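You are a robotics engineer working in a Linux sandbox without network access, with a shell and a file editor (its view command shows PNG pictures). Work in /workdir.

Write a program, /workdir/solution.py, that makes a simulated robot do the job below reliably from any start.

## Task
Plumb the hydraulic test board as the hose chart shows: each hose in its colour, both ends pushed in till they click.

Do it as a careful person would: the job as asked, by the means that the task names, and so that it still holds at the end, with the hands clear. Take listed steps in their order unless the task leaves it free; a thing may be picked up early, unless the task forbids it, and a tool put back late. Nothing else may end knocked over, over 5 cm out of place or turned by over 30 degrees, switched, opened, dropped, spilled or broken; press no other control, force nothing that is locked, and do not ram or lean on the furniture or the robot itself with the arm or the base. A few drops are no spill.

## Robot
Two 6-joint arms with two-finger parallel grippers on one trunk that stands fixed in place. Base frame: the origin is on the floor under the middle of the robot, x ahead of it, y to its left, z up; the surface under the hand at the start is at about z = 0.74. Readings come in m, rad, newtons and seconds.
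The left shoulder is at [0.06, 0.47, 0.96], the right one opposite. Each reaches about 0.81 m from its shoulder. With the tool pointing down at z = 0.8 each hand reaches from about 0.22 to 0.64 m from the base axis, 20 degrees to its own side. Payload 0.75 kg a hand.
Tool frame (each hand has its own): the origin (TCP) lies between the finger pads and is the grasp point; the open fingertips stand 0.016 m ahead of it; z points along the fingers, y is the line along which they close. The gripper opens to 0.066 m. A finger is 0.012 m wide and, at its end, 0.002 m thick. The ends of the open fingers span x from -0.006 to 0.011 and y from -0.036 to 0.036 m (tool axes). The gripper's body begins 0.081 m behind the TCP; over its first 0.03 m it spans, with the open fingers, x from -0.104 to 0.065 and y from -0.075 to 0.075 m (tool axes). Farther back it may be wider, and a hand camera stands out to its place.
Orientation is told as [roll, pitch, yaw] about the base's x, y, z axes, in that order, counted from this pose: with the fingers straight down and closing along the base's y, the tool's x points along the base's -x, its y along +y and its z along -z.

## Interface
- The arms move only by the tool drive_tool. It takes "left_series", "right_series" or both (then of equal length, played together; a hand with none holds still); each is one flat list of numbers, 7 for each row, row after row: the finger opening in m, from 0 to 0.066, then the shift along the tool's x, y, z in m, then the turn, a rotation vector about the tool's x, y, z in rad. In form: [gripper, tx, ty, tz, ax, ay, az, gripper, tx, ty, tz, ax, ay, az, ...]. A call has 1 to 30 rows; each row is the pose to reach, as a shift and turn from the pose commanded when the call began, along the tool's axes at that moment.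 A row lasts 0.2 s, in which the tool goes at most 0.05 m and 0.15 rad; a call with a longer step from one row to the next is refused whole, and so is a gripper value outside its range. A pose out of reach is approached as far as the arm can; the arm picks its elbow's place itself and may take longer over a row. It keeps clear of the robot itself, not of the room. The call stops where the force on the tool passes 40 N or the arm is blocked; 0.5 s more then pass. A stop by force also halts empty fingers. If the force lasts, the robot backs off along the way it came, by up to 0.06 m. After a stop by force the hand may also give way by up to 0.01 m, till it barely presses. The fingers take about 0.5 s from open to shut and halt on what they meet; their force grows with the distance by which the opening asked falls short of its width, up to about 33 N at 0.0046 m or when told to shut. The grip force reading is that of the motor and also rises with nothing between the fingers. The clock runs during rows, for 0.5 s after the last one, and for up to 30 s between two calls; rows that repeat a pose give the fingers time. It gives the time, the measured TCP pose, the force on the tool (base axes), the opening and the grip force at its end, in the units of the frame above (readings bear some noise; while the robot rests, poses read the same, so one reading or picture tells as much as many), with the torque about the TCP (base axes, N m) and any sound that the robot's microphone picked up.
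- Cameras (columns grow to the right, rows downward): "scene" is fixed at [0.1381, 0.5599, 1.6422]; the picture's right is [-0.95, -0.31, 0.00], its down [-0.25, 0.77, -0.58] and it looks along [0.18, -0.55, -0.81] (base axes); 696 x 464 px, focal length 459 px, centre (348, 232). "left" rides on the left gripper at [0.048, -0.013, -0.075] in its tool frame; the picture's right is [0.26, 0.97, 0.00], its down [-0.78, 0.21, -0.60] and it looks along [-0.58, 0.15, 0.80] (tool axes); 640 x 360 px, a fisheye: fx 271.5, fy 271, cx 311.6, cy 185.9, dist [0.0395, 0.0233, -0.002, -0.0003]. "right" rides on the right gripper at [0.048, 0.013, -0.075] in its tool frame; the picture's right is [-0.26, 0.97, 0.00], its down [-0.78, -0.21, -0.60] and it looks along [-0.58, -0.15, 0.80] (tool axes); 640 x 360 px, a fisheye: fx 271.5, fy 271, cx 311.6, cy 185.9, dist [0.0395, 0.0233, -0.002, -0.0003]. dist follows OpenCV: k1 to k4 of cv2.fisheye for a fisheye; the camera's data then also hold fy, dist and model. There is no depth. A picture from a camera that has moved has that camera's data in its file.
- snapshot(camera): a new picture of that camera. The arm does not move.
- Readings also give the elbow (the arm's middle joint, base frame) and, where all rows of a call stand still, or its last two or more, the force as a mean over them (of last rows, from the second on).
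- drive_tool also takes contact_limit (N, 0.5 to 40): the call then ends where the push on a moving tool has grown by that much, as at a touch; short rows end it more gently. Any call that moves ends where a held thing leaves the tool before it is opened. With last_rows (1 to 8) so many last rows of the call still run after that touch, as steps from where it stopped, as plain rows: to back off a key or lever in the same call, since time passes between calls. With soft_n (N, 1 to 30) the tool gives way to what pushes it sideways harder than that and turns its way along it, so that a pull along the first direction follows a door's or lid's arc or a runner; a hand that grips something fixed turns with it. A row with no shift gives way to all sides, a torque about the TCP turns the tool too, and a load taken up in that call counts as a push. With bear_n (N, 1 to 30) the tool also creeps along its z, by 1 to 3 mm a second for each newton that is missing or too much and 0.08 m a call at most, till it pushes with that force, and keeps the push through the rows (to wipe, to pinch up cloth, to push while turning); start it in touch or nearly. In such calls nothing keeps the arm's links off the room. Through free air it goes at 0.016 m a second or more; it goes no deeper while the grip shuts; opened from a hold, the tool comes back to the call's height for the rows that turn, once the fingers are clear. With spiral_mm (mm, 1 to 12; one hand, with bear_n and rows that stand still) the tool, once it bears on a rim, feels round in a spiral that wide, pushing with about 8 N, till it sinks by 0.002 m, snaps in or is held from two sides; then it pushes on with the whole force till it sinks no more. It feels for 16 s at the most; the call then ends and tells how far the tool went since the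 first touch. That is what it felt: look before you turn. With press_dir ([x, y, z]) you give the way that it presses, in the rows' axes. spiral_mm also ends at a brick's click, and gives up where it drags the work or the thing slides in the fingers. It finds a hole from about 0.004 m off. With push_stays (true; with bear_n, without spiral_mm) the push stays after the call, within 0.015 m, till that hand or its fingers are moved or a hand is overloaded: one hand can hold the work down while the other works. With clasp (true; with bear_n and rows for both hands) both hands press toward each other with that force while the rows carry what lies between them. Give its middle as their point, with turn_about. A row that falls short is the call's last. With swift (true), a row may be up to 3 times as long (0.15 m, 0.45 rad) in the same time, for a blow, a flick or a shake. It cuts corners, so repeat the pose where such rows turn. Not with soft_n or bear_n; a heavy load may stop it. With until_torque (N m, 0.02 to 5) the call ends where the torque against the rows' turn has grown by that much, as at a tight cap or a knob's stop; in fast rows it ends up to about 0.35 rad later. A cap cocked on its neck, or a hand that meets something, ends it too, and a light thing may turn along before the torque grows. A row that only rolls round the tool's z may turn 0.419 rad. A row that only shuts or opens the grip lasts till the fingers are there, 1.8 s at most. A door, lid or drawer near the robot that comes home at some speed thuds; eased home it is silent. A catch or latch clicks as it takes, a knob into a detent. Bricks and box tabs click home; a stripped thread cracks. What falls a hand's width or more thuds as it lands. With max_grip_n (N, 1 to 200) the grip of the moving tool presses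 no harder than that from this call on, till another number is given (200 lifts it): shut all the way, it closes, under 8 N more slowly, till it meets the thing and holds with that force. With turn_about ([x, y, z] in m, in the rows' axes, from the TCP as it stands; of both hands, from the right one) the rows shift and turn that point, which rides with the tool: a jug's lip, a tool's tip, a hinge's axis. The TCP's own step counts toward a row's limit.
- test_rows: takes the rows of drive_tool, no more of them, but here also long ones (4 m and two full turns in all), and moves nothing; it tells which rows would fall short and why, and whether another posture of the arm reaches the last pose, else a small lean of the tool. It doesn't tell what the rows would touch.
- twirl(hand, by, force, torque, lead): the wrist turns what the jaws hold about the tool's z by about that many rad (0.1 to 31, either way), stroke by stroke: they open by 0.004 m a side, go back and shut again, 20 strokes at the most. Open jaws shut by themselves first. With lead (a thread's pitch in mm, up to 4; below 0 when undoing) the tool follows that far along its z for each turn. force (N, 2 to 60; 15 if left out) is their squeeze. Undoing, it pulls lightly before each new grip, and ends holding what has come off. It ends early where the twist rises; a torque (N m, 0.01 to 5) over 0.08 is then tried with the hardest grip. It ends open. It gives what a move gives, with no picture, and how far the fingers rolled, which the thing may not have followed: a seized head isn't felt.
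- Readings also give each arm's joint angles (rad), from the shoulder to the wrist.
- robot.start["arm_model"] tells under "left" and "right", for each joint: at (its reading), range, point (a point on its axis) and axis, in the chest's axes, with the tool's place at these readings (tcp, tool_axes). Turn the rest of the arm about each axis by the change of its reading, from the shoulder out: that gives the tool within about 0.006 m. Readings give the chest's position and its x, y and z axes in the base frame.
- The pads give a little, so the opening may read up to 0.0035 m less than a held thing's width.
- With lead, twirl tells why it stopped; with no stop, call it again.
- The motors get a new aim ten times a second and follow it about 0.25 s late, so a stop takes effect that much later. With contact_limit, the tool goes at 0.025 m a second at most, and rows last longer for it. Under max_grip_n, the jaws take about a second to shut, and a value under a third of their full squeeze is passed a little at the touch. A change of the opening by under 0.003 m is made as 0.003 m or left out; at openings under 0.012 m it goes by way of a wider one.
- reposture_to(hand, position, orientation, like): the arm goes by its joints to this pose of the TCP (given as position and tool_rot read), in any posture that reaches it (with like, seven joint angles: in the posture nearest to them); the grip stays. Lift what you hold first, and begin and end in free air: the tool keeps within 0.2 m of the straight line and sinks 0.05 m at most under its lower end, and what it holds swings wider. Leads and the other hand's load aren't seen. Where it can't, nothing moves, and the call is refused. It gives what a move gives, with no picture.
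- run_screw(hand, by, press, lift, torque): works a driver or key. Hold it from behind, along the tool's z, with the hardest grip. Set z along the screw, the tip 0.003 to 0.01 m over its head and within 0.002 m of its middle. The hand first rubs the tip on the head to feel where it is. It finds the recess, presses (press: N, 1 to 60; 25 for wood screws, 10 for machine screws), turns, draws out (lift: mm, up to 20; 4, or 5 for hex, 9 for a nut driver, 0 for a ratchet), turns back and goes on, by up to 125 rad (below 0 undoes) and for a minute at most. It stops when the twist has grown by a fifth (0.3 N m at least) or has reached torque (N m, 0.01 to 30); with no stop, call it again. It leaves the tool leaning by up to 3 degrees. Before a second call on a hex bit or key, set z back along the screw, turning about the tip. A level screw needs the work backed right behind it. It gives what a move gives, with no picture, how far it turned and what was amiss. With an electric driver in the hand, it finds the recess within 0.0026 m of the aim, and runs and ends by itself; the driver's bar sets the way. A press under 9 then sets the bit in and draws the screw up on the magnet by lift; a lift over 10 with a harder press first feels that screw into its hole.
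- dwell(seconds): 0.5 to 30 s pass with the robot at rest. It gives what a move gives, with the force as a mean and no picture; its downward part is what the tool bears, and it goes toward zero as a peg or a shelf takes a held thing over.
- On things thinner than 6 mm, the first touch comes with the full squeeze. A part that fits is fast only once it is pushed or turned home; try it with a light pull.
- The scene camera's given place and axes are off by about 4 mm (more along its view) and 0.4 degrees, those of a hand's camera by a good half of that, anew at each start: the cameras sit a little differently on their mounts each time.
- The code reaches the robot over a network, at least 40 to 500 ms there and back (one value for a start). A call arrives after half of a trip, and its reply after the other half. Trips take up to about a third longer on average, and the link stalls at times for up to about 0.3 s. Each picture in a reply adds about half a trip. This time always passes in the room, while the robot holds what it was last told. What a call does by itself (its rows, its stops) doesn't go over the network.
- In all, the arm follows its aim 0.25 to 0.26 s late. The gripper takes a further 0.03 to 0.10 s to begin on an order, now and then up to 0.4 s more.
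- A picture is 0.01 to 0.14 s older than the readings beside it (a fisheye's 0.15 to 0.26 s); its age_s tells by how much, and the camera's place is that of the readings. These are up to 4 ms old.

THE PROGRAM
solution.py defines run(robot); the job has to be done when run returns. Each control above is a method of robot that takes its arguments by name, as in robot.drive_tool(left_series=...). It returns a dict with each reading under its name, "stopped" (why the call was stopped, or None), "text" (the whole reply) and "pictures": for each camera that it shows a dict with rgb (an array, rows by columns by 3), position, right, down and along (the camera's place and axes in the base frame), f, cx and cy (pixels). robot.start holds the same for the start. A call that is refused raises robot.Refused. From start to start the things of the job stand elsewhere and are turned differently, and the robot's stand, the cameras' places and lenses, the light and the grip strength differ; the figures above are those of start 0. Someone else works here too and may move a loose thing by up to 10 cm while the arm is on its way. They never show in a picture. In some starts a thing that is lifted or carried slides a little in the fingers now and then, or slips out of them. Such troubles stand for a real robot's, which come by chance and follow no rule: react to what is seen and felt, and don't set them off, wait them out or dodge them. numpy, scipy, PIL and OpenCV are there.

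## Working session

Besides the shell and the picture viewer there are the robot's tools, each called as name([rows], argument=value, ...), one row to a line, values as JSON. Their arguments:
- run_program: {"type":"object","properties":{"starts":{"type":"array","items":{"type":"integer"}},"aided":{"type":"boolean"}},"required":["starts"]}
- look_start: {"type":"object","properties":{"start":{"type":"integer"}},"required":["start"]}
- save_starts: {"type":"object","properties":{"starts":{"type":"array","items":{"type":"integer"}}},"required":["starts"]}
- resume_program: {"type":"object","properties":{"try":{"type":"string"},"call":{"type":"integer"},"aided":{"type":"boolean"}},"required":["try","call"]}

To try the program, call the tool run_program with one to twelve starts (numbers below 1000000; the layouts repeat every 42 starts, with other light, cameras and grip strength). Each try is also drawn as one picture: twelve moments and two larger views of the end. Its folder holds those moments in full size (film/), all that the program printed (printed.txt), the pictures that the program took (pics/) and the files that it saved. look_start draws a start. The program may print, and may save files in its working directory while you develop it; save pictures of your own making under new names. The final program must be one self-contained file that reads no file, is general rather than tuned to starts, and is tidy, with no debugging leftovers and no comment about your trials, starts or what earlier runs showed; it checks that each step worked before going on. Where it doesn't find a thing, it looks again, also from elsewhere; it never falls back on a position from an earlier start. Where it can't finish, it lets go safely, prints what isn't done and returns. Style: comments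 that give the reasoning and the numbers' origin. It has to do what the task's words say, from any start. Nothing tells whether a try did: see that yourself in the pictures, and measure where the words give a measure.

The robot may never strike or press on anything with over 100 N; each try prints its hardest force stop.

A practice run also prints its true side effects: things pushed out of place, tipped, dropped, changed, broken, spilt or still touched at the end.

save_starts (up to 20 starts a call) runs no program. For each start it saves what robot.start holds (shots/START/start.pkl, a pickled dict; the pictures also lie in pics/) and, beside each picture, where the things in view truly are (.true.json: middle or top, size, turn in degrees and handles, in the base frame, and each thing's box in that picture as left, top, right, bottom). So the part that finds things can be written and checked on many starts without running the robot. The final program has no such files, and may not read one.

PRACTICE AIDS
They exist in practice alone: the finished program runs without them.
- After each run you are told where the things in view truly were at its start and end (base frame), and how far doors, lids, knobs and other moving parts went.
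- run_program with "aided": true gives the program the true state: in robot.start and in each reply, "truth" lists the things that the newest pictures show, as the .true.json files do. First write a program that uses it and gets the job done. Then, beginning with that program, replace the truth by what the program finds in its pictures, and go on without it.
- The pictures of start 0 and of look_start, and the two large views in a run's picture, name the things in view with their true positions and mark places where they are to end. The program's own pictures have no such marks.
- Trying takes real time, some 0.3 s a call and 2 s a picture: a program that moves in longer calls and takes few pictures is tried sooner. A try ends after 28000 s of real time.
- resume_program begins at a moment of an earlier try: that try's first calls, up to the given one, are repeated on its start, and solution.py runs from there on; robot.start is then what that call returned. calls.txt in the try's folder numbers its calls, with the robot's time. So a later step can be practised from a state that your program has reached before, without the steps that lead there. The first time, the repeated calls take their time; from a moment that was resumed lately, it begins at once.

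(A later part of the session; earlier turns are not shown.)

```bash
cd /workdir; cat src/30_view.py src/40_plugs.py
```

```text
# ------------------------------------------------------------------ pictures

def ramp(x, zero, one):
    return np.clip((x - zero) / (one - zero), 0, 1)


class View:
    """One hand-camera picture and the place it was taken from."""

    def __init__(self, picture):
        self.rgb = np.asarray(picture["rgb"])
        self.position = np.array(picture["position"], float)
        u, _, vt = np.linalg.svd(np.array([picture["right"], picture["down"], picture["along"]], float).T)
        self.axes = u @ vt
        self.focal = np.array([picture["f"], picture.get("fy", picture["f"])], float)
        self.centre = np.array([picture["cx"], picture["cy"]], float)
        self.lens = [float(k) for k in picture["dist"]]
        self.free = np.ones(self.rgb.shape[:2], np.float32)     # 0 where the fingers hide the view
        self.gains = np.ones(3)
        self.maps = {}

    def placed(self, position, axes):
        other = copy.copy(self)
        other.position, other.axes = position, axes
        return other

    def stretch(self, angle):
        a, k = angle * angle, self.lens
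        return 1 + a * (k[0] + a * (k[1] + a * (k[2] + a * k[3])))

    def project(self, points):
        q = ((points - self.position) @ self.axes).astype(np.result_type(points, np.float32))
        r = np.hypot(q[..., 0], q[..., 1]) + 1e-9
        angle = np.arctan2(r, q[..., 2])
        return self.centre + self.focal * q[..., :2] * (angle * self.stretch(angle) / r)[..., None]

    def rays(self, pixels):
        xy = (np.asarray(pixels, float) - self.centre) / self.focal
        angle = bent = norm(xy) + 1e-9
        for _ in range(8):
            angle = bent / self.stretch(angle)
        return np.concatenate([xy * (np.sin(angle) / bent)[..., None], np.cos(angle)[..., None]], -1) @ self.axes.T

    def on_level(self, pixels, z):
        rays = self.rays(pixels)
        return self.position + rays * ((z - self.position[2]) / np.minimum(rays[..., 2], -1e-3))[..., None]

    def read(self, image, pixels):
        """Bilinear samples of an image at pixels of any shape; zero outside it."""
        flat = pixels.reshape(-1, 2).astype(np.float32)
        padded = np.zeros((-(-len(flat) // 512) * 512, 2), np.float32)
        padded[:len(flat)] = flat
        values = cv2.remap(image, padded.reshape(-1, 512, 2), None, cv2.INTER_LINEAR)
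        return values.reshape(len(padded), -1)[:len(flat)].reshape(pixels.shape[:-1] + image.shape[2:])

    def sees(self, points):
        return self.read(self.free, self.project(points))

    def hide_fingers(self, opening, tcp, axes):
        h, w = self.free.shape
        # The lens draws a circle of about 315 px radius; the corners outside it are black.
        self.free = (np.hypot(*np.meshgrid(np.arange(w) - w / 2, np.arange(h) - h / 2)) < 312).astype(np.float32)
        for side in (-1, 1):
            for piece in finger_pieces(opening, side):
                a, b = piece[:, None, None], piece[None, :, None]
                edges = (a + (b - a) * np.linspace(0, 1, 5)[:, None]).reshape(-1, 3)
                outline = cv2.convexHull(np.round(self.project(tcp + edges @ axes.T)).astype(np.int32))
                cv2.fillConvexPoly(self.free, outline, 0)

    def balanced(self):
        if "rgb" not in self.maps:
            self.maps["rgb"] = cv2.GaussianBlur(self.rgb.astype(np.float32), (0, 0), 0.6) * np.float32(self.gains / 255)
        return self.maps["rgb"]

    def lab(self):
        if "lab" not in self.maps:
            self.maps["lab"] = cv2.cvtColor(np.clip(self.balanced(), 0, 1), cv2.COLOR_RGB2Lab)
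        return self.maps["lab"]

    def colour(self, name):
        """How well each pixel fits a material, 0 to 1.  Hue and saturation carry the decision,
        since the faces of one plug differ by a factor of three in brightness."""
        if name not in self.maps:
            hue, sat, value = cv2.split(cv2.cvtColor(self.balanced() + 0.02, cv2.COLOR_RGB2HSV))

            def near(middle, full, none):
                return ramp(np.abs((hue - middle + 180) % 360 - 180), none, full)

            lit = ramp(value, 0.08, 0.16)
            self.maps[name] = {
                "red": lambda: near(0, 12, 24) * ramp(sat, 0.25, 0.45) * lit,
                "blue": lambda: near(224, 18, 35) * ramp(sat, 0.35, 0.55) * lit,
                "green": lambda: near(132, 25, 50) * ramp(sat, 0.22, 0.4) * lit,
                "yellow": lambda: near(48, 8, 16) * ramp(sat, 0.42, 0.62) * lit,
                "white": lambda: ramp(sat, 0.27, 0.15) * ramp(value, 0.25, 0.45),
                # A collar face that mirrors a lamp is pale and very bright.
                "brass": lambda: near(46, 16, 28) * np.maximum(
                    ramp(sat, 0.35, 0.58) * lit, ramp(value, 0.85, 0.98) * ramp(sat, 0.08, 0.2)),
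                "steel": lambda: ramp(sat, 0.38, 0.2),
            }[name]().astype(np.float32)
        return self.maps[name]


def finger_pieces(opening, side):
    """Convex pieces of one finger in the tool frame, from sections (z, x from, x to, thickness)."""
    rings = [np.array([(x, side * (opening / 2 + y), z) for x in (x0, x1) for y in (0, thick)])
             for z, x0, x1, thick in FINGER_SECTIONS]
    return [np.r_[a, b] for a, b in zip(rings, rings[1:])]


FINGER_SECTIONS = [(0.0155, -0.002, 0.009, 0.002), (-0.03, -0.0095, 0.02, 0.019),
                   (-0.04, -0.011, 0.022, 0.036), (-0.075, -0.016, 0.024, 0.042)]


# ------------------------------------------------------------------ ports

def level_patch(view, centre, half, step):
    """Brassiness of the picture, laid out on the level of the ports round `centre`."""
    if "ring" not in view.maps:
        # Green less blue is high on brass, and near zero or below on all that surrounds a port.
        g, b = view.rgb[..., 1].astype(np.float32), view.rgb[..., 2].astype(np.float32)
        view.maps["ring"] = (g - b) / (g + b + 40)
    span = step * np.arange(-half, half + 1)
    pixels = view.project(centre + np.stack([*np.meshgrid(span, span), np.zeros((len(span),) * 2)], -1))
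    return view.read(view.maps["ring"], pixels), view.read(view.free, pixels)


def ring_pattern(step, blur):
    half = round((RING_OUTER + 0.0021) / step)
    r = step * np.hypot(*np.mgrid[-half:half + 1, -half:half + 1])
    return (erf((r - RING_INNER) / blur) - erf((r - RING_OUTER) / blur)).astype(np.float32) / 2, half


def find_rings(view, middle):
    """All ring-like spots on the level of the ports, best first."""
    step, half = 0.001, 330
    patch, free = level_patch(view, middle, half, step)
    pattern, n = ring_pattern(step, 0.0014)
    fit = cv2.matchTemplate(patch, pattern, cv2.TM_CCOEFF_NORMED)
    zero_mean = pattern - pattern.mean()
    depth = cv2.matchTemplate(patch, zero_mean / (zero_mean ** 2).sum(), cv2.TM_CCORR)
    fit[(depth < 0.04) | (free[n:-n, n:-n] < 0.5)] = 0
    rows, cols = np.nonzero((fit == cv2.dilate(fit, np.ones((11, 11)))) & (fit > 0.55))
    best = np.argsort(-fit[rows, cols])[:40]
    return middle + step * np.c_[cols[best] + n - half, rows[best] + n - half, 0 * best]


def measure_rings(view, ports, reach):
    """Indices and pixels of the ports' rings that show within `reach` of where they should."""
    step = 0.0004
    pattern, n = ring_pattern(step, 0.001)
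    half = n + round(reach / step)
    indices, pixels = [], []
    for k, port in enumerate(ports):
        offset = view.position - port
        # Skip rings that are under about 3 px deep in the picture.
        if offset[2] <= 0 or dot(offset, offset) / offset[2] > 0.75:
            continue
        patch, free = level_patch(view, port, half, step)
        fit = cv2.matchTemplate(patch, pattern, cv2.TM_CCOEFF_NORMED)
        i, j = np.unravel_index(fit.argmax(), fit.shape)
        if fit[i, j] < 0.72 or min(i, j) == 0 or max(i, j) == len(fit) - 1:
            continue
        if free[i:i + 2 * n + 1, j:j + 2 * n + 1][pattern > 0.3].min() < 0.5:
            continue
        fine = [(a - c) / (2 * (a + c - 2 * b)) for a, b, c in (fit[i, j - 1:j + 2], fit[i - 1:i + 2, j])]
        indices.append(k)
        pixels.append(view.project(port + step * np.array([j + fine[0] + n - half, i + fine[1] + n - half, 0])))
    return np.array(indices, int), np.reshape(pixels, (-1, 2))


def resect(view, points, pixels):
    """The view moved so that the points fall on the pixels."""
    def moved(x):
        return view.placed(view.position + x[:3], turn(x[3:]) @ view.axes)

    def residuals(x):
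        return np.r_[(moved(x).project(points) - pixels).ravel(), x[:3] / 0.1, x[3:] / 0.3]

    return moved(robust_fit(residuals, np.zeros(6), rounds=6, scale=3))


def recognise_ports(view, ports):
    """Tell which ring is which port while the camera's turn is still up to 10 degrees off.
    Any two rings taken for two ports fix a similarity; the one that explains most rings wins."""
    rings = find_rings(view, ports.mean(0))
    seen, model = rings[:, 0] + 1j * rings[:, 1], ports[:, 0] + 1j * ports[:, 1]
    guesses = []
    for a, b in itertools.combinations(range(min(len(seen), 14)), 2):
        factor = (seen[a] - seen[b]) / (model[:, None] - model + 1e-9)
        for i, j in zip(*np.nonzero((np.abs(np.log(np.abs(factor))) < 0.3) & (np.abs(np.angle(factor)) < 0.5))):
            miss = np.abs((seen[a] + factor[i, j] * (model - model[i]))[:, None] - seen)
            guesses.append((np.exp(-(miss.min(1) / 0.008) ** 2).sum(), miss.argmin(1), miss.min(1) < 0.012))
    best = np.zeros(0, int), np.zeros((0, 2))
    for _, ring_of, matched in sorted(guesses, key=lambda g: -g[0])[:5]:
        indices, pixels, trial = np.nonzero(matched)[0], view.project(rings[ring_of[matched]]), view
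        for reach in (0.008, 0.003):
            if len(indices) >= 4:
                trial = resect(trial, ports[indices], pixels)
                indices, pixels = measure_rings(trial, ports, reach)
        # The manifold's ports alone are evenly spaced and could be miscounted by one.
        if len(indices) > len(best[0]) and (indices >= 8).sum() >= 2:
            best = indices, pixels
    return best


# ------------------------------------------------------------------ plugs
# A plug is found by laying its outline over the pictures.  The outline is a set of point pairs,
# one just inside and one just outside an edge; a pair counts where the inside has the right
# material and the outside differs from it.

class Plug:
    def __init__(self, tip, axis, score=0.0, roll=0.0):
        self.tip, self.axis, self.score, self.roll = np.array(tip, float), unit(axis), score, roll

    def at(self, back):
        return self.tip - back * self.axis

    @property
    def middle(self):
        return self.at(PLUG_LENGTH / 2)


BODY, BRASS, STEEL = range(3)


def outline_table():
    """Rows: distance from the tip, radius, is it a hexagon, angle round the axis from the line of
    sight, the edge's normal (to the side, toward the tip), material inside, weight, rim or not."""
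    rows = []
    for s in (-1, 1):
        side = s * np.pi / 2
        rows += [(b, BODY_R, 1, side, s, 0, BODY, 1, 0) for b in (0.0165, 0.02, 0.0235, 0.027, 0.0297)]
        rows += [(b, r, 0, side, 0.87 * s, -0.5, BODY, 1, 0) for b, r in ((0.0325, 0.0051), (0.0348, 0.0038))]
        rows += [(0.0395, HOSE_R + 0.0002, 0, side, s, 0, BODY, 0.7, 0)]
        rows += [(b, COLLAR_R, 1, side, s, 0, BRASS, 1, 0) for b in (0.0105, 0.0125)]
        rows += [(b, NIPPLE_R, 0, side, s, 0, STEEL, 1, 0) for b in (0.0035, 0.006)]
        rows += [(COLLAR_END, 0.0064, 0, s * a * DEG, 0, -1, BRASS, 1, 0) for a in (12, 38)]
        rows += [(NIPPLE_END, 0.0066, 0, s * a * DEG, 0, 1, BRASS, 1, 1) for a in (36, 54)]
    rows += [(0.0, 0.0, 0, 0, 0, 1, STEEL, 2, 0)]
    return np.array(rows, np.float32).T


OUTLINE = outline_table()


def outline_fit(view, colour, tips, axes, rolls, blur):
    """Per hypothesis: the weighted sum of good pairs, and of pairs that can be seen at all."""
    back, radius, hexagon, angle, aside, ahead, material, weight, rim = OUTLINE
    sight = view.position - (tips - PLUG_LENGTH / 2 * axes)
    distance = norm(sight)
    sight = sight / distance[:, None]
    facing = dot(sight, axes)
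    toward = unit(sight - facing[:, None] * axes)
    across = np.cross(axes, toward)
    # A hexagon looks between 0.87 and 1 times as wide as it is from corner to corner.
    level = unit(np.cross(axes, [0.02, 0.01, 1.0]))
    phase = np.arctan2(dot(np.cross(level, across), axes), dot(level, across)) - rolls
    width = np.cos((phase + np.pi / 6) % (np.pi / 3) - np.pi / 6)
    r = radius * (1 + hexagon * (width[:, None] - 1))
    # Seen from ahead, the collar's outline is the far rim of its face.
    near = r * np.cos(angle) * np.where((rim > 0) & (facing[:, None] > 0), -1, 1)
    gap = np.maximum(blur, 1.3 * distance / view.focal[0])[:, None] * np.where(material == STEEL, 0.8, 1)
    gap = np.minimum(gap, np.where(material == BODY, 0.004, 0.0025))
    lengthwise = unit(axes - facing[:, None] * sight)

    def mix(*terms):
        return sum(k[..., None].astype(np.float32) * v[:, None].astype(np.float32) for k, v in terms)

    edge = tips[:, None].astype(np.float32) + mix((-back, axes), (near, toward), (r * np.sin(angle), across))
    normal = mix((gap * aside, across), (gap * ahead, lengthwise))
    inside, outside = view.project(edge - normal), view.project(edge + normal)
    key = ("stack", colour)
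    if key not in view.maps:
        view.maps[key] = np.dstack([view.colour(colour), view.colour("brass"), view.colour("steel"), view.free])
    a, b = view.read(view.maps[key], inside), view.read(view.maps[key], outside)
    pick = np.arange(len(back)), material.astype(int)
    step = view.read(view.lab(), inside) - view.read(view.lab(), outside)
    contrast = np.sqrt(dot(step, step))
    right, also = a[:, pick[0], pick[1]], b[:, pick[0], pick[1]]
    good = right * (0.7 * contrast / (contrast + 14) + 0.3 * (1 - also)) / 0.8
    seen = weight * a[..., 3] * ramp(np.abs(facing), 0.97, 0.85)[:, None]
    return (good * seen).sum(1), seen.sum(1)


def plug_scores(views, colour, tips, axes, rolls, blur):
    """About 0.8 for a plug in plain view; what is hidden counts as a middling 0.3."""
    good, seen = np.sum([outline_fit(v, colour, tips, axes, rolls, blur) for v in views], 0)
    whole = OUTLINE[7].sum()
    missing = 0.2 * whole + 0.25 * (len(views) * whole - seen)
    return (good + 0.3 * missing) / (seen + missing)


def refine_plug(views, colour, plug, spread, swing, penalty=None, rounds=12, count=160):
    """Cross-entropy search round `plug`: `spread` in metres, `swing` in radians."""
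    rng = np.random.default_rng(0)
    frame = np.linalg.svd(plug.axis[None])[2][1:]
    mean = np.r_[plug.middle, 0, 0, plug.roll]
    cov = np.diag(np.r_[np.ones(3) * spread, swing, swing, 0.4] ** 2)
    floor = np.diag(np.r_[np.ones(3) * 0.0001, 0.004, 0.004, 0.02] ** 2)

    def poses(x):
        axes = unit(plug.axis + x[:, 3:5] @ frame)
        return x[:, :3] + axes * PLUG_LENGTH / 2, axes, x[:, 5]

    for k in range(rounds):
        x = rng.multivariate_normal(mean, cov + floor, count)
        x[0] = mean
        tips, axes, rolls = poses(x)
        value = plug_scores(views, colour, tips, axes, rolls, max(0.0006, np.max(spread) * 0.7 ** (k + 1)))
        if penalty:
            value = value - penalty(tips, axes)
        best = x[np.argsort(-value)[:count // 7]]
        cov = 0.35 * cov + 0.65 * (best - mean).T @ (best - mean) / len(best)
        mean = best.mean(0)
    tips, axes, rolls = poses(mean[None])
    return Plug(tips[0], axes[0], float(plug_scores(views, colour, tips, axes, rolls, 0.0008)[0]), rolls[0])


def plug_seeds(view, colour, level):
    """Pixels inside patches of the colour that are as thick as a plug and have brass beside them."""
    depth = cv2.distanceTransform((view.colour(colour) * view.free > 0.45).astype(np.uint8), cv2.DIST_L2, 5)
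    brass = cv2.distanceTransform((view.colour("brass") < 0.45).astype(np.uint8), cv2.DIST_L2, 5)
    rows, cols = np.nonzero(depth > 1.5)
    pixels = np.c_[cols, rows].astype(float)
    size = norm(view.on_level(pixels, level) - view.position) / view.focal[0]    # metres a pixel
    thick = depth[rows, cols] * size
    keep = np.nonzero((thick > 0.0032) & (brass[rows, cols] * size < 0.016) & (size < 0.0018))[0]
    seeds = []
    for k in keep[np.argsort(-np.minimum(thick[keep], 0.006) + 0.1 * np.abs(brass[rows, cols] * size - 0.008)[keep])]:
        if depth[rows[k], cols[k]] > 0:
            seeds.append(pixels[k])
            cv2.circle(depth, (int(cols[k]), int(rows[k])), int(0.005 / size[k]), 0, -1)
    return np.reshape(seeds, (-1, 2))


def find_plugs(views, colour, levels, dips, allowed, penalty=None, most=6):
    """Plugs of a colour whose middle is near one of `levels` and that point down by about one
    of `dips`, among the places that `allowed` passes; best first."""
    turns = heading(np.arange(18) * 20 * DEG)
    directions = np.concatenate([np.cos(d) * turns[::1 if d < 1 else 2] + np.sin(d) * DOWN for d in dips])
    points = [v.on_level(plug_seeds(v, colour, np.mean(levels))[:, None], np.array(levels)) for v in views]
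    points = np.concatenate([p.reshape(-1, 3) for p in points])
    points = points[allowed(points)][:700] if len(points) else points
    if not len(points):
        return []
    axes = np.tile(directions, (len(points), 1))
    tips = np.repeat(points, len(directions), 0) + 0.022 * axes
    value = np.concatenate([plug_scores(views, colour, tips[k:k + 4000], axes[k:k + 4000], 0.26, 0.0028)
                            for k in range(0, len(tips), 4000)])
    if penalty:
        value -= penalty(tips, axes)
    found = []
    for _ in range(2 * most):
        k = int(np.argmax(value))
        if value[k] < 0.33:
            break
        plug = refine_plug(views, colour, Plug(tips[k], axes[k]), 0.003, 0.2, penalty, count=120)
        value[(norm(tips - 0.018 * axes - (tips[k] - 0.018 * axes[k])) < 0.012) & (axes @ axes[k] > 0)] = 0
        found.append(plug)
    best = []
    for plug in sorted(found, key=lambda p: -p.score):
        if all(norm(plug.middle - other.middle) > (0.011 if plug.axis @ other.axis > 0 else 0.02) for other in best):
            best.append(plug)
    return best[:most]
```

```bash
cd /workdir; cat dev/go.py dev/harness.py dev/mk.sh dev/t4.py dev/pics.py dev/lib.py; cat dev/cfg.txt
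```

```text
def run(robot):
    cfg = eval(open('/workdir/dev/cfg.txt').read())
    k = int(os.getcwd().split('start')[-1])
    LIMIT[0] = cfg.get('limit', 1e9)
    if robot.start.get('t', 1) > 0.5:
        job = restore(robot, *cfg[k]); LIMIT[0] = robot.start.get('t', 0) + cfg.get('limit', 1e9)
    else:
        job = Job(robot); job.calibrate(); job.todo = []; job.laid = None
        if not cfg.get('rows'):
            for c, g, t in job.passes(): job.todo += [('give', c, g, t), ('receive', c, t)]
        for h in job.hands:
            rows = [r for r in ROWS[h.arm.side] if not cfg.get('rows') or r[1] in cfg['rows'][k]]
            if rows: job.todo += [('connect', h, r[0], r[1:]) for r in rows] + [('home', h)]
        checkpoint(job)
    while job.todo:
        what, *a = job.todo[0]
        if what == 'give': job.laid = job.give(*a)
        if what == 'receive': job.receive(*a, job.laid)
        if what == 'connect': job.connect(*a)
        if what == 'home': a[0].go_home()
        job.todo.pop(0)
        if what != 'connect': checkpoint(job)
    log('END', len(job.room.seated), sorted(job.room.seated)); print(len(job.room.seated), 'seated')


# ---- development harness (not part of the final program)
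import pickle, time, traceback, os
np.set_printoptions(precision=4, suppress=True, linewidth=200)
_inner_run = run
class Rec:
    def __init__(s, robot, past=()):
        s.r = robot; s.Refused = robot.Refused; s.log = [('start', {}, s.slim(robot.start))]; s.start = robot.start
    def slim(s, rep):
        rep = dict(rep); rep['pictures'] = {k: {**p, 'rgb': int(np.asarray(p['rgb'], np.int64).sum())} for k, p in rep.get('pictures', {}).items()}
        return rep
    def __getattr__(s, name):
        def call(**kw):
            try: rep = getattr(s.r, name)(**kw)
            except s.Refused as e:
                s.log.append((name, kw, str(e))); raise
            s.log.append((name, kw, s.slim(rep)))
            if 't' in rep: NOW[0] = rep['t']
            NOW[1] += 1
            return rep
        return call
class Limit(BaseException): pass
LIMIT = [1e9]
NOW = [0, 0]; LOG = []
def log(*a):
    LOG.append('%d %.0fs ' % (NOW[1] + BASE[0], NOW[0]) + ' '.join(('%.4f' % x if isinstance(x, float) else str(x)) for x in a))
    with open('log.txt', 'a') as f: f.write(LOG[-1] + '\n')
def said(rep):
    return ' | '.join(l for l in rep['text'].split('\n') if not l.startswith(('left_', 'right_', 'chest', 't:')))
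def run(robot):
    r = Rec(robot); t0 = time.time(); c0 = time.process_time()
    try: _inner_run(r)
    except Limit: log('LIMIT')
    except Exception: print(traceback.format_exc()[-1500:]); log(traceback.format_exc())
    finally:
        log('real %.0f cpu %.0f' % (time.time() - t0, time.process_time() - c0))
        pickle.dump(r.log, open('log.pkl', 'wb'))
class _P(pickle.Pickler):
    def persistent_id(s, o):
        if isinstance(o, type) and globals().get(o.__name__) is o and o.__module__ == __name__: return o.__name__
        if type(o).__name__ in ('Rec', 'Stub', 'Replay'): return 'robot'
def checkpoint(obj, name=None):
    with open(name or 'ck_%d.pkl' % (NOW[1] + BASE[0]), 'wb') as f: _P(f).dump(obj)
    log('  ck')
    if NOW[0] > LIMIT[0]: raise Limit()
BASE = [0]
def restore(robot, run, call):
    import glob
    class U(pickle.Unpickler):
        def persistent_load(s, k): return robot if k == 'robot' else globals()[k]
    BASE[0] = call; open('base.txt', 'w').write(str(call))
    return U(open(glob.glob('/workdir/runs/%s*/ck_%d.pkl' % (run, call))[0], 'rb')).load()
def show(p): return 'mid %s az %.0f dip %.0f s %.2f' % (p.middle.round(4), azimuth(p.axis) / DEG, -np.arcsin(p.axis[2]) / DEG, p.score)
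def inhand(h):
    n = np.array([h.axis[2], 0, -h.axis[0]]); d = h.tip - PINCH
    return 'theta %.1f back %.1f n %.1f' % (np.arctan2(h.axis[0], h.axis[2]) / DEG, d @ h.axis * 1000, d @ n * 1000)
def truths(arm, colour):
    for n, kw, rep in arm.robot.log[::-1]:
        if isinstance(rep, dict) and rep.get('pictures'): return [t for t in rep.get('truth', []) if t['name'] == colour + ' hose end']
    return []
def tell(arm, colour, plug):
    ts = truths(arm, colour)
    if not ts: return ''
    t = min(ts, key=lambda t: norm(np.array(t['centre']) - plug.middle))
    return '[true %s dip %d]' % (((np.array(t['centre']) - plug.middle) * 1000).round(1), 90 - t['tilt'])
#!/bin/bash
# mk.sh experiment.py : library + experiment + harness -> solution.py
cd /workdir; cat src/[1-8]*.py dev/$1 dev/harness.py > solution.py; python3 -m py_compile solution.py
import pickle,sys,numpy as np
np.set_printoptions(precision=4,suppress=True,linewidth=200)
L=pickle.load(open(sys.argv[1]+'/log.pkl','rb'))
for k in range(int(sys.argv[2]),int(sys.argv[3])):
    n,kw,rep=L[k]
    if n=='drive_tool':
        s=[x for x in kw if x.endswith('series')][0]; side=s.split('_')[0]; r=np.reshape(kw[s],(-1,7))
        print(k,side,len(r),r[-1].round(4),rep[side+'_position'],rep[side+'_ft_force'],rep[side+'_gripper_width'],rep[side+'_grip_force'],rep['stopped'],[l for l in rep['text'].split('\n') if 'heard' in l])
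    else: print(k,n,rep if isinstance(rep,str) else '')
# pics.py run out cols scale call call ... : pictures of these calls (numbers as in log.txt)
import sys; sys.path.insert(0,'/workdir/dev')
from lib import *
L=load(sys.argv[1]); d=glob.glob(f'/workdir/runs/{sys.argv[1]}*')[0]
base=int(open(d+'/log.txt').readline().split()[0]) if L[0][2].get('t',0)>0.5 else 0
if os.path.exists(d+'/base.txt'): base=int(open(d+'/base.txt').read())
ims=[]
for a in sys.argv[5:]:
    ks=range(int(a.split('-')[0]),int(a.split('-')[-1])+1)
    for k in ks:
        n,kw,rep=L[k-base]
        if isinstance(rep,dict):
            for s,p in rep['pictures'].items():
                if p['rgb'] is not None: ims.append(cv2.putText(p['rgb'].copy(),'%d %s'%(k,s),(2,16),0,0.6,(255,255,0),2))
mont(ims,sys.argv[2],int(sys.argv[3]),float(sys.argv[4]))
import glob,pickle,time,os,sys
from PIL import Image
exec(''.join(open(f).read() for f in sorted(glob.glob('/workdir/src/[1-8]*.py'))))
from mont import mont
np.set_printoptions(precision=4,suppress=True,linewidth=200)
def load(run):
    d=glob.glob(f'/workdir/runs/{run}*')[0]; L=pickle.load(open(d+'/log.pkl','rb')); by={}
    for f in sorted(glob.glob(d+'/pics/*.png')):
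        im=np.array(Image.open(f).convert('RGB')); by[int(im.astype(np.int64).sum())]=im
    for n,kw,rep in L:
        if isinstance(rep,dict):
            for p in rep['pictures'].values(): p['rgb']=by.get(p['rgb'])
    return L
class Stub: pass
def all_views(run,state,start=None):
    L=load(run); r=Stub(); r.start=start or L[0][2]; arms=[Arm(r,'left'),Arm(r,'right')]
    for a,e in zip(arms,state['e']): a.errors=e
    out=[]
    for k,(n,kw,rep) in enumerate(L):
        if not isinstance(rep,dict): continue
        for a in arms:
            if 'left_position' in rep: a.note(rep)
        for a in arms:
            if a.side in rep['pictures'] and rep['pictures'][a.side]['rgb'] is not None:
                v=a.view_of(rep['pictures'][a.side]); v.call=k; v.poses={x.side:x.pose for x in arms}; v.truth=rep.get('truth'); out.append(v)
    return out
def rect(v,origin,ex,ey,xr,yr,step,grid=0.02,gamma=0.5):
    xs=np.arange(*xr,step); ys=np.arange(*yr,step)[::-1]
    P=origin+xs[None,:,None]*ex+ys[:,None,None]*ey
    im=cv2.remap(v.rgb,v.project(P).astype(np.float32),None,cv2.INTER_CUBIC); im=(255*(im/255.)**gamma).astype(np.uint8).copy()
    for g in np.arange(np.ceil(xr[0]/grid),xr[1]/grid):
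        c=int(round((g*grid-xr[0])/step)); im[::3,min(c,im.shape[1]-1)]=(255,0,0); cv2.putText(im,'%d'%round(g*grid*1000),(c,10),0,0.35,(0,0,255))
    for g in np.arange(np.ceil(yr[0]/grid),yr[1]/grid):
        c=int(round((ys[0]-g*grid)/step)); im[min(max(c,0),len(im)-1),::3]=(255,0,0); cv2.putText(im,'%d'%round(g*grid*1000),(0,c),0,0.35,(0,0,255))
    return im
class _U(pickle.Unpickler):
    def persistent_load(s,k): return Stub() if k=='robot' else globals()[k]
def ck(run,call): return _U(open(glob.glob(f'/workdir/runs/{run}*/ck_{call}.pkl')[0],'rb')).load()
def log(*a): pass
def show(p): return 'mid %s az %.1f dip %.1f s %.2f'%(p.middle.round(4),azimuth(p.axis)/DEG,-np.arcsin(p.axis[2])/DEG,p.score)
def overlay(v,plug,scale=7,half=48):
    c=v.project(plug.middle).astype(int); x0,y0=c-half
    M=np.array([[scale,0,-x0*scale+scale/2],[0,scale,-y0*scale+scale/2]],float)
    im=cv2.warpAffine(v.rgb,M,(2*half*scale,2*half*scale),flags=cv2.INTER_CUBIC); im=(255*(im/255.)**0.7).astype(np.uint8)
    F=frames(plug.axis,UP+[1e-3,0,0])
    for s,r in ((0,0.0003),(0.002,NIPPLE_R),(NIPPLE_END,COLLAR_R),(COLLAR_END,COLLAR_R),(COLLAR_END,BODY_R),(BODY_END,BODY_R),(PLUG_LENGTH,0.003)):
        for a in np.arange(6)*60*DEG+30*DEG+plug.roll:
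            p=v.project(plug.at(s)+r*(np.cos(a)*F[:,0]+np.sin(a)*F[:,1]))@M[:,:2].T+M[:,2]; cv2.circle(im,tuple(p.astype(int)),2,(0,255,255) if np.cos(a)>-0.1 else (255,0,255),-1)
    return im
{'limit':300,'rows':{1:'32P',2:'45',3:'32P'}}
```

```bash
cd /workdir; cut -c1-170 runs/030_start2/log.txt | head -70; echo; cut -c1-170 runs/030_start3/log.txt | head -120
```

```text
15 39s left [-1.1 -0.  -0.1  2.4 -1.6 -4.2  1.7  2.3 -1.2 -0.  -0.1 -0. ] [ 0.3035 -0.0355 -0.005 ] [0.962 0.998 1.042]
28 76s right [-0.6 -0.   0.2  0.6 -0.1 -1.1 -1.6  1.1  3.  -0.2 -0.1 -0. ] [ 0.3018 -0.0366 -0.0073] [0.937 1.003 1.069]
29 78s [0.17 0.06 0.19 0.18 0.27 0.15 0.2  0.17 0.13 0.14 0.15 0.3  0.27 0.17]
29 78s   ck
29 78s == plug green 4 anchor None
31 81s  near ends green ['mid [ 0.2583 -0.2449  0.7459] az 179 dip -0 s 0.73']
35 88s   close look mid [ 0.2579 -0.2444  0.7447] az 179 dip -0 s 0.67 [true [ 70.1 508.4   1.3] dip 0]
37 93s   above mid [ 0.2579 -0.2443  0.7446] az 179 dip -0 s 0.71 now 0.76 firm [24. 52.  0.  0.  0.] 0.0240 [0.59 0.66 1.87 0.39 1.2  0.36]
40 98s   picked mid [ 0.258  -0.2443  0.7446] az 179 dip -1 s 0.71 [true [ 70.  508.3   1.4] dip 0] miss [-0.8  0.3  0.8] theta 52.7 back 24.1 n 1.1 y 0.7 w 0.0122
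41 99s   landing [ 0.321 -0.293  0.746]
42 102s   dangle mid [ 0.2094 -0.2862  0.9621] az 179 dip 1 s 1.00 [0.56 0.01 2.   0.34 1.69 0.52]
42 102s   port 4 az 80 [ 0.78  0.46  2.3  -0.89 -0.63  0.37]
46 112s   hold: slide 0.0 swing 0 score 0.52 (raw 0.0 6) w 0.0122 [true [ 26.2 358.6 -72.9] dip 0]
46 112s   rings 4 [-0.6  0.4  0.3]
47 114s   hover  tip -1.4 -1.6 1.5 [-3.5 -5.1  5.9]
48 115s   probe  tip -0.3 -1.1 -4.1 [-5.2 -4.8 11.9]
49 117s HEARD snap
49 117s   push   tip -0.3 -1.1 -9.6 [-3.8 -1.5 21.3]
52 121s   ck
52 121s == plug green stick rod anchor 4
55 131s  loose end? ['mid [ 0.394  -0.2369  0.7473] az -101 dip 18 s 0.69[true [-66.  500.9  -1.3] dip 0]', 'mid [ 0.4151 -0.041   0.7539] az -60 dip 4 s 0.48[true [-87.1
61 148s   close look mid [ 0.3938 -0.237   0.7485] az -100 dip 22 s 0.70 [true [-65.8 501.   -2.5] dip 0]
63 154s   above mid [ 0.3936 -0.237   0.7483] az -100 dip 21 s 0.68 now 0.64 firm [24. 52.  0.  0.  4.] 0.0240 [ 0.71  0.68  1.63 -0.21  1.06 -0.56]
66 158s   picked mid [ 0.3931 -0.2369  0.7474] az -100 dip 20 s 0.69 [true [-65.1 500.9  -1.4] dip 0] miss [-1.7 -0.1 -1.6] theta 53.4 back 24.5 n 2.0 y 1.8 w 0.0119
67 159s   port stick rod az 85 [ 0.52  0.71  1.71 -1.65 -0.72  0.96]
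70 167s   hold: slide -0.5 swing 3 score 0.45 (raw -0.5 3) w 0.0119 [true [-128.5  345.8  -72.4] dip 0]
70 167s   rings 2 [-0.8  0.1 -0.3]
71 169s   hover  tip -0.1 0.6 3.8 [-2.5 -0.7  4.5]
72 170s   probe  tip -0.0 -1.5 -2.7 [-10.2  -7.9  15.9]
73 172s HEARD snap
73 172s   push   tip 0.5 -1.3 -9.8 [-7.4 -5.1 28.7]
76 176s   ck
76 176s == plug white 5 anchor None
79 184s  near ends white ['mid [ 0.2351 -0.3124  0.746 ] az 178 dip -0 s 0.73', 'mid [ 0.3532 -0.3143  0.7456] az -9 dip -0 s 0.46', 'mid [ 0.4569 -0.3168  0.7457] az -50
83 191s   close look mid [ 0.2351 -0.312   0.7443] az 178 dip 1 s 0.69 
85 194s   above mid [ 0.2351 -0.312   0.7443] az 178 dip 1 s 0.73 now 0.77 firm [24. 52.  0.  0.  0.] 0.0240 [0.46 0.56 2.11 0.33 1.08 0.25]
90 202s   picked mid [ 0.2352 -0.312   0.7443] az 178 dip 1 s 0.70  miss [3.2 2.5 0.9] theta 52.9 back 27.8 n 1.0 y -2.9 w 0.0122
91 204s   landing [ 0.293 -0.331  0.746]
92 207s   dangle mid [ 0.1806 -0.3311  0.9626] az 178 dip 0 s 1.00 [ 0.49 -0.11  2.15  0.31  1.68  0.46]
92 207s   port 5 az 130 [ 0.54  0.63  1.86 -2.11 -1.16  0.71]
96 220s   hold: slide 0.5 swing 0 score 0.45 (raw 0.5 6) w 0.0122 
96 220s   rings 1 [-0.7 -0.4  0.1]
97 222s   hover  tip 1.0 0.6 5.2 [1.9 0.5 4.2]
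98 224s   probe  tip 1.2 -1.1 -4.6 [-5.2 -5.9 16. ]
99 226s HEARD snap
99 226s   push   tip 1.1 -1.5 -10.7 [-4.  -7.9 29.1]
102 230s   ck
102 230s == plug white bucket base anchor 5
105 241s  loose end? ['mid [ 0.3071 -0.1545  0.7895] az 106 dip -19 s 0.43', 'mid [ 0.3125 -0.1438  0.7841] az 124 dip -9 s 0.40', 'mid [ 0.2899 -0.1907  0.7954] az 42 di
107 245s  loose end? ['mid [ 0.3634 -0.251   0.7502] az -73 dip 10 s 0.72', 'mid [ 0.3588 -0.2526  0.7639] az -77 dip 3 s 0.66', 'mid [ 0.3517 -0.2514  0.7852] az -50 dip
113 263s   close look mid [ 0.3645 -0.2501  0.7484] az -72 dip 12 s 0.67 
115 269s   above mid [ 0.3642 -0.2502  0.7479] az -73 dip 12 s 0.71 now 0.79 firm [24. 52.  0.  0.  4.] 0.0240 [ 0.86  0.63  1.81 -0.46  1.   -0.71]
120 276s   picked mid [ 0.364  -0.2504  0.7472] az -73 dip 11 s 0.67  miss [-2.3 -2.8 -0.3] theta 52.5 back 23.1 n 3.5 y -2.4 w 0.0122
121 278s   port bucket base az 65 [ 0.55  0.46  2.29 -0.85 -0.62  0.37]
124 284s   hold: slide 0.0 swing 0 score 0.56 (raw 0.5 6) w 0.0122 
124 284s   rings 3 [-0.1  0.2  0.3]
125 286s   hover  tip 0.2 -1.5 4.6 [2.1 1.3 5.1]
126 287s   probe  tip 1.0 -0.9 -4.3 [-5.9 -3.4 12.8]
127 289s HEARD snap
127 289s   push   tip 0.9 -0.8 -9.8 [-5.2 -6.2 28. ]
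130 293s   ck
131 298s   ck
131 298s END 4 ['4', '5', 'bucket base', 'stick rod']
131 298s real 547 cpu 8

15 39s left [-0.1 -0.5  0.4 -1.4 -3.2 -1.3 -0.2  1.2 -3.1 -0.  -0.2 -0. ] [ 0.3545 -0.0385 -0.0148] [0.973 0.994 1.036]
28 76s right [-1.1 -0.3  0.5  1.2 -0.5  0.1 -0.3  0.1 -3.8  0.3 -0.  -0. ] [ 0.355  -0.0384 -0.0128] [0.962 1.    1.044]
29 79s [0.21 0.1  0.17 0.15 0.31 0.33 0.19 0.3  0.13 0.23 0.18 0.18 0.17 0.13]
29 79s   ck
29 79s == plug green 3 anchor None
31 81s  near ends green ['mid [0.3078 0.2438 0.7459] az -178 dip -0 s 0.74']
35 88s   close look mid [0.3078 0.2444 0.7455] az -177 dip -0 s 0.77 [true [-8.8  1.6  0.5] dip 0]
37 92s   above mid [0.3078 0.2444 0.7454] az -177 dip -0 s 0.78 now 0.78 firm [24. 52.  0.  0.  0.] 0.0240 [-0.52  0.74  1.69 -0.35  1.31 -0.37]
40 96s   picked mid [0.3078 0.2444 0.7454] az -177 dip -0 s 0.79 [true [-8.8  1.6  0.6] dip 0] miss [-1.1 -0.4 -0.3] theta 51.9 back 25.4 n -0.2 y -0.2 w 0.0122
41 98s   landing [0.406 0.136 0.746]
42 101s   dangle mid [0.3071 0.1329 0.9688] az -177 dip 20 s 1.00 [-0.81  0.38  1.33 -0.24  1.64 -0.85]
42 101s   port 3 az -25 [-1.27  0.79  1.52  1.39  0.63 -1.95]
45 107s   hold: slide -0.5 swing 0 score 0.52 (raw -0.5 9) w 0.0122 [true [-6.1  3.  -0.2] dip 88]
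45 107s   rings 5 [0.5 0.4 0. ]
46 109s   hover  tip -0.8 0.9 2.4 [-3.7  7.5  5.5]
47 110s   probe  tip 0.8 -0.0 -3.8 [-3.   6.5 11.6]
48 112s HEARD snap
48 112s   push   tip 1.4 -0.1 -9.3 [-1.7  8.  26.8]
51 116s   ck
51 116s == plug green stick base anchor 3
53 121s  loose end? ['mid [0.4078 0.1507 0.7499] az 86 dip 20 s 0.62[true [-6.8  3.3  1.1] dip 31]', 'mid [0.4079 0.1491 0.7654] az 85 dip 33 s 0.59[true [ -6.9   4.9 -14
57 129s   close look mid [0.408  0.1509 0.7513] az 85 dip 33 s 0.60 [true [-7.   3.1 -0.3] dip 31]
60 137s   above mid [0.4081 0.1506 0.752 ] az 85 dip 31 s 0.66 now 0.77 firm [24. 52.  0.  0.  4.] 0.0240 [-0.78  0.74  1.46  0.08  1.    0.82]
63 142s   picked mid [0.408  0.1505 0.7523] az 86 dip 31 s 0.68 [true [-7.   3.5 -1.3] dip 31] miss [ 0.  -0.3 -1.4] theta 52.4 back 23.3 n 2.7 y 0.3 w 0.0122
64 143s   port stick base az -95 [-0.78  1.03  1.03  2.03 -0.75 -1.54]
67 150s   hold: slide 0.5 swing 0 score 0.40 (raw 2.0 15) w 0.0122 [true [-4.   3.2 -2. ] dip 89]
67 150s   rings 3 [ 0.4 -0.2  0.3]
68 152s   hover  tip 0.5 0.3 4.3 [-11.7  12.    5.9]
69 154s   probe  tip 2.1 1.6 1.1 [-13.9  14.5  17.2]
73 158s   hold: slide 2.5 swing 18 score 0.41 (raw 2.5 18) w 0.0120 [true [-4.4  4.4 -0.9] dip 86]
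78 171s   laid mid [0.3794 0.1512 0.7461] az 83 dip -0 s 1.00 [-0.91  0.82  1.37  0.25  1.21  0.66]
78 171s   ck
78 171s == plug green stick base anchor 3
82 180s   close look mid [0.3837 0.1539 0.7531] az 100 dip 26 s 0.68 [true [-7.7  2.1 -0.1] dip 24]
84 188s   above mid [0.3838 0.1537 0.7532] az 100 dip 26 s 0.70 now 0.75 firm [24. 52.  0.  0.  4.] 0.0240 [-0.83  0.76  1.43  0.12  1.13  0.5 ]
89 195s   picked mid [0.3838 0.1536 0.7534] az 100 dip 25 s 0.72 [true [-7.8  2.4 -0.4] dip 24] miss [-0.3  2.4 -1.4] theta 53.1 back 21.8 n 4.2 y 1.2 w 0.0122
90 196s   port stick base az -95 [-0.78  1.03  1.03  2.01 -0.75 -1.51]
93 204s   hold: slide 0.0 swing 6 score 0.47 (raw 0.0 6) w 0.0122 [true [-4.4  4.1  0. ] dip 90]
93 204s   rings 3 [ 1.2 -0.7  0.6]
94 206s   hover  tip -0.0 0.0 2.1 [ 1.9 -1.7  2.7]
95 208s   probe  tip 0.1 -0.0 -0.8 [-11.9  14.1  17.9]
99 212s   hold: slide 2.0 swing 15 score 0.47 (raw 2.0 15) w 0.0122 [true [-4.2  3.6 -0.5] dip 88]
103 223s   laid mid [0.3794 0.1512 0.7461] az 83 dip -0 s 1.00 [-0.89  0.78  1.43  0.22  1.13  0.69]
103 223s   ck
103 223s == plug green stick base anchor 3
107 233s   close look mid [0.381  0.1493 0.7529] az 104 dip 27 s 0.65 [true [-7.   2.7  0.1] dip 27]
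109 240s   above mid [0.3812 0.1492 0.7533] az 104 dip 26 s 0.69 now 0.77 firm [24. 52.  0.  0.  4.] 0.0240 [-0.83  0.76  1.43  0.1   1.12  0.44]
112 244s   picked mid [0.3813 0.1492 0.7535] az 104 dip 25 s 0.71 [true [-7.3  2.8 -0.5] dip 27] miss [-0.6 -1.2  0.1] theta 52.7 back 22.4 n 3.5 y -0.6 w 0.0118
113 246s   port stick base az -95 [-0.78  1.03  1.03  2.02 -0.75 -1.53]
116 253s   hold: slide -0.5 swing 3 score 0.38 (raw -0.5 3) w 0.0118 [true [-4.3  3.3  0.3] dip 88]
116 253s   rings 3 [ 0.6 -0.1  0.2]
117 255s   hover  tip 0.6 2.8 5.5 [ 2.8 -2.2  3.7]
118 257s   probe  tip 2.3 3.7 1.1 [-7.1  9.2 16.2]
122 260s   hold: slide 0.0 swing 0 score 0.43 (raw -0.5 -3) w 0.0113 [true [-3.7  3.3 -1.1] dip 87]
122 260s   rings 3 [ 0.3 -0.   0.3]
123 262s   hover  tip 2.2 0.7 2.8 [-11.   11.3   5.8]
124 264s   probe  tip 3.6 3.0 -0.2 [-7.1  9.5 14.3]
128 268s   hold: slide -1.0 swing 0 score 0.47 (raw -1.5 -3) w 0.0105 [true [-4.   3.3  0.1] dip 89]
128 268s   rings 3 [ 0.5 -0.1  0.3]
129 270s   hover  tip -2.3 0.1 4.9 [-6.4  6.3  5.7]
130 271s   probe  tip 0.3 -0.4 -2.9 [-3.   4.3 11.7]
131 273s HEARD snap
131 273s   push   tip 0.8 0.1 -8.5 [-14.5  14.8  31.6]
134 277s   ck
134 277s == plug yellow 2 anchor None
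137 284s  near ends yellow ['mid [0.3196 0.2063 0.7469] az 172 dip 0 s 0.69', 'mid [0.4879 0.2063 0.7462] az 4 dip 0 s 0.31']
141 291s   close look mid [0.3195 0.2069 0.7457] az 172 dip -0 s 0.74 [true [-8.5  2.1  0.3] dip 0]
143 294s   above mid [0.3195 0.2068 0.7458] az 172 dip -1 s 0.77 now 0.78 firm [24. 52.  0.  0.  0.] 0.0240 [-0.62  0.85  1.46 -0.29  1.45 -0.35]
146 299s   picked mid [0.3196 0.2067 0.7458] az 172 dip -1 s 0.77 [true [-8.6  2.3  0.2] dip 0] miss [-1.4  1.2 -0.3] theta 52.6 back 25.7 n -0.1 y 1.1 w 0.0122
147 300s   landing [0.393 0.177 0.746]
148 303s   dangle mid [0.2952 0.1928 0.9688] az 172 dip 20 s 1.00 [-0.76  0.24  1.55 -0.17  1.6  -0.6 ]
148 303s   port 2 az -20 [-1.27  0.73  1.65  1.46  0.69 -2.1 ]
151 309s   hold: slide -0.5 swing 6 score 0.48 (raw -0.5 6) w 0.0122 [true [-6.6  3.   0.5] dip 89]
151 309s   rings 4 [ 0.3  0.3 -0. ]
152 311s   hover  tip 0.5 -1.0 3.4 [ 0.5 -1.5  4.1]
153 313s   probe  tip 1.9 -1.0 0.3 [-3.8 12.2 15.4]
157 317s   hold: slide 0.0 swing 0 score 0.50 (raw 0.0 6) w 0.0122 [true [-5.6  3.4 -0.5] dip 85]
157 317s   rings 4 [ 0.4  0.4 -0. ]
158 318s   hover  tip 2.0 -1.5 4.5 [-3.5  9.6  5. ]
159 320s   probe  tip 4.6 -1.2 0.8 [-6.4 10.4 16.7]
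163 324s   hold: slide 0.0 swing 6 score 0.49 (raw 0.0 6) w 0.0122 [true [-6.7  3.   0. ] dip 89]
163 324s   rings 4 [ 0.3  0.9 -0.1]
164 326s   hover  tip -3.6 -0.5 4.8 [ 2.1 -1.9  3.5]
165 327s   probe  tip -2.0 -1.2 -1.8 [-5.6 12.8 16.4]
166 329s   push   tip -1.4 -1.0 -2.6 [-5.9 13.1 26.7]
167 331s   rock   tip -0.2 -1.2 -3.5 [-6.5 13.7 23.6]
171 335s   hold: slide -0.5 swing 6 score 0.47 (raw -0.5 6) w 0.0122 [true [-5.6  2.9  0.7] dip 83]
171 335s   rings 2 [0.  0.5 0.2]
172 337s   hover  tip 4.0 1.3 15.3 [ 0.8 -2.4  4.1]
173 339s   probe  tip 5.7 0.9 0.1 [-3.5 11.2 12.5]
177 342s   hold: slide 0.0 swing 0 score 0.49 (raw 0.0 3) w 0.0122 [true [-4.7  2.5 -0.3] dip 77]
177 342s   rings 2 [-0.   0.5  0. ]
178 345s   hover  tip 3.7 -6.5 15.6 [-2.7 10.2  6.6]
179 346s   probe  tip 5.8 -6.1 0.4 [-2.5 10.   9.3]
183 350s   hold: slide -0.5 swing 6 score 0.52 (raw -0.5 6) w 0.0122 [true [-5.   3.2 -0. ] dip 77]
183 350s   rings 2 [0.1 0.5 0.3]
184 352s   hover  tip 11.1 -6.0 24.5 [-3.2  9.2  5.7]
185 354s   probe  tip 12.6 -5.3 19.0 [-2.4  8.5  7.8]
189 360s   hold: slide 0.5 swing 0 score 0.53 (raw 0.5 -12) w 0.0122 [true [-4.1  2.3 -0.8] dip 70]
189 360s   rings 0 [0. 0. 0.]
190 363s   hover  tip 3.9 -10.3 56.4 [-1.9  9.9  5.4]
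191 364s   probe  tip 4.8 -10.0 30.0 [-1.3 10.1  9.1]
195 374s   dangle mid [0.5522 0.2516 1.0555] az -169 dip 68 s 1.00 [-0.56  0.22  1.81  0.99  0.51 -1.29]
199 384s   laid mid [0.3289 0.262  0.7461] az 179 dip -0 s 1.00 [-0.57  0.52  1.96 -0.16  0.87 -0.44]
199 384s   ck
199 384s LIMIT
199 384s real 835 cpu 9
```

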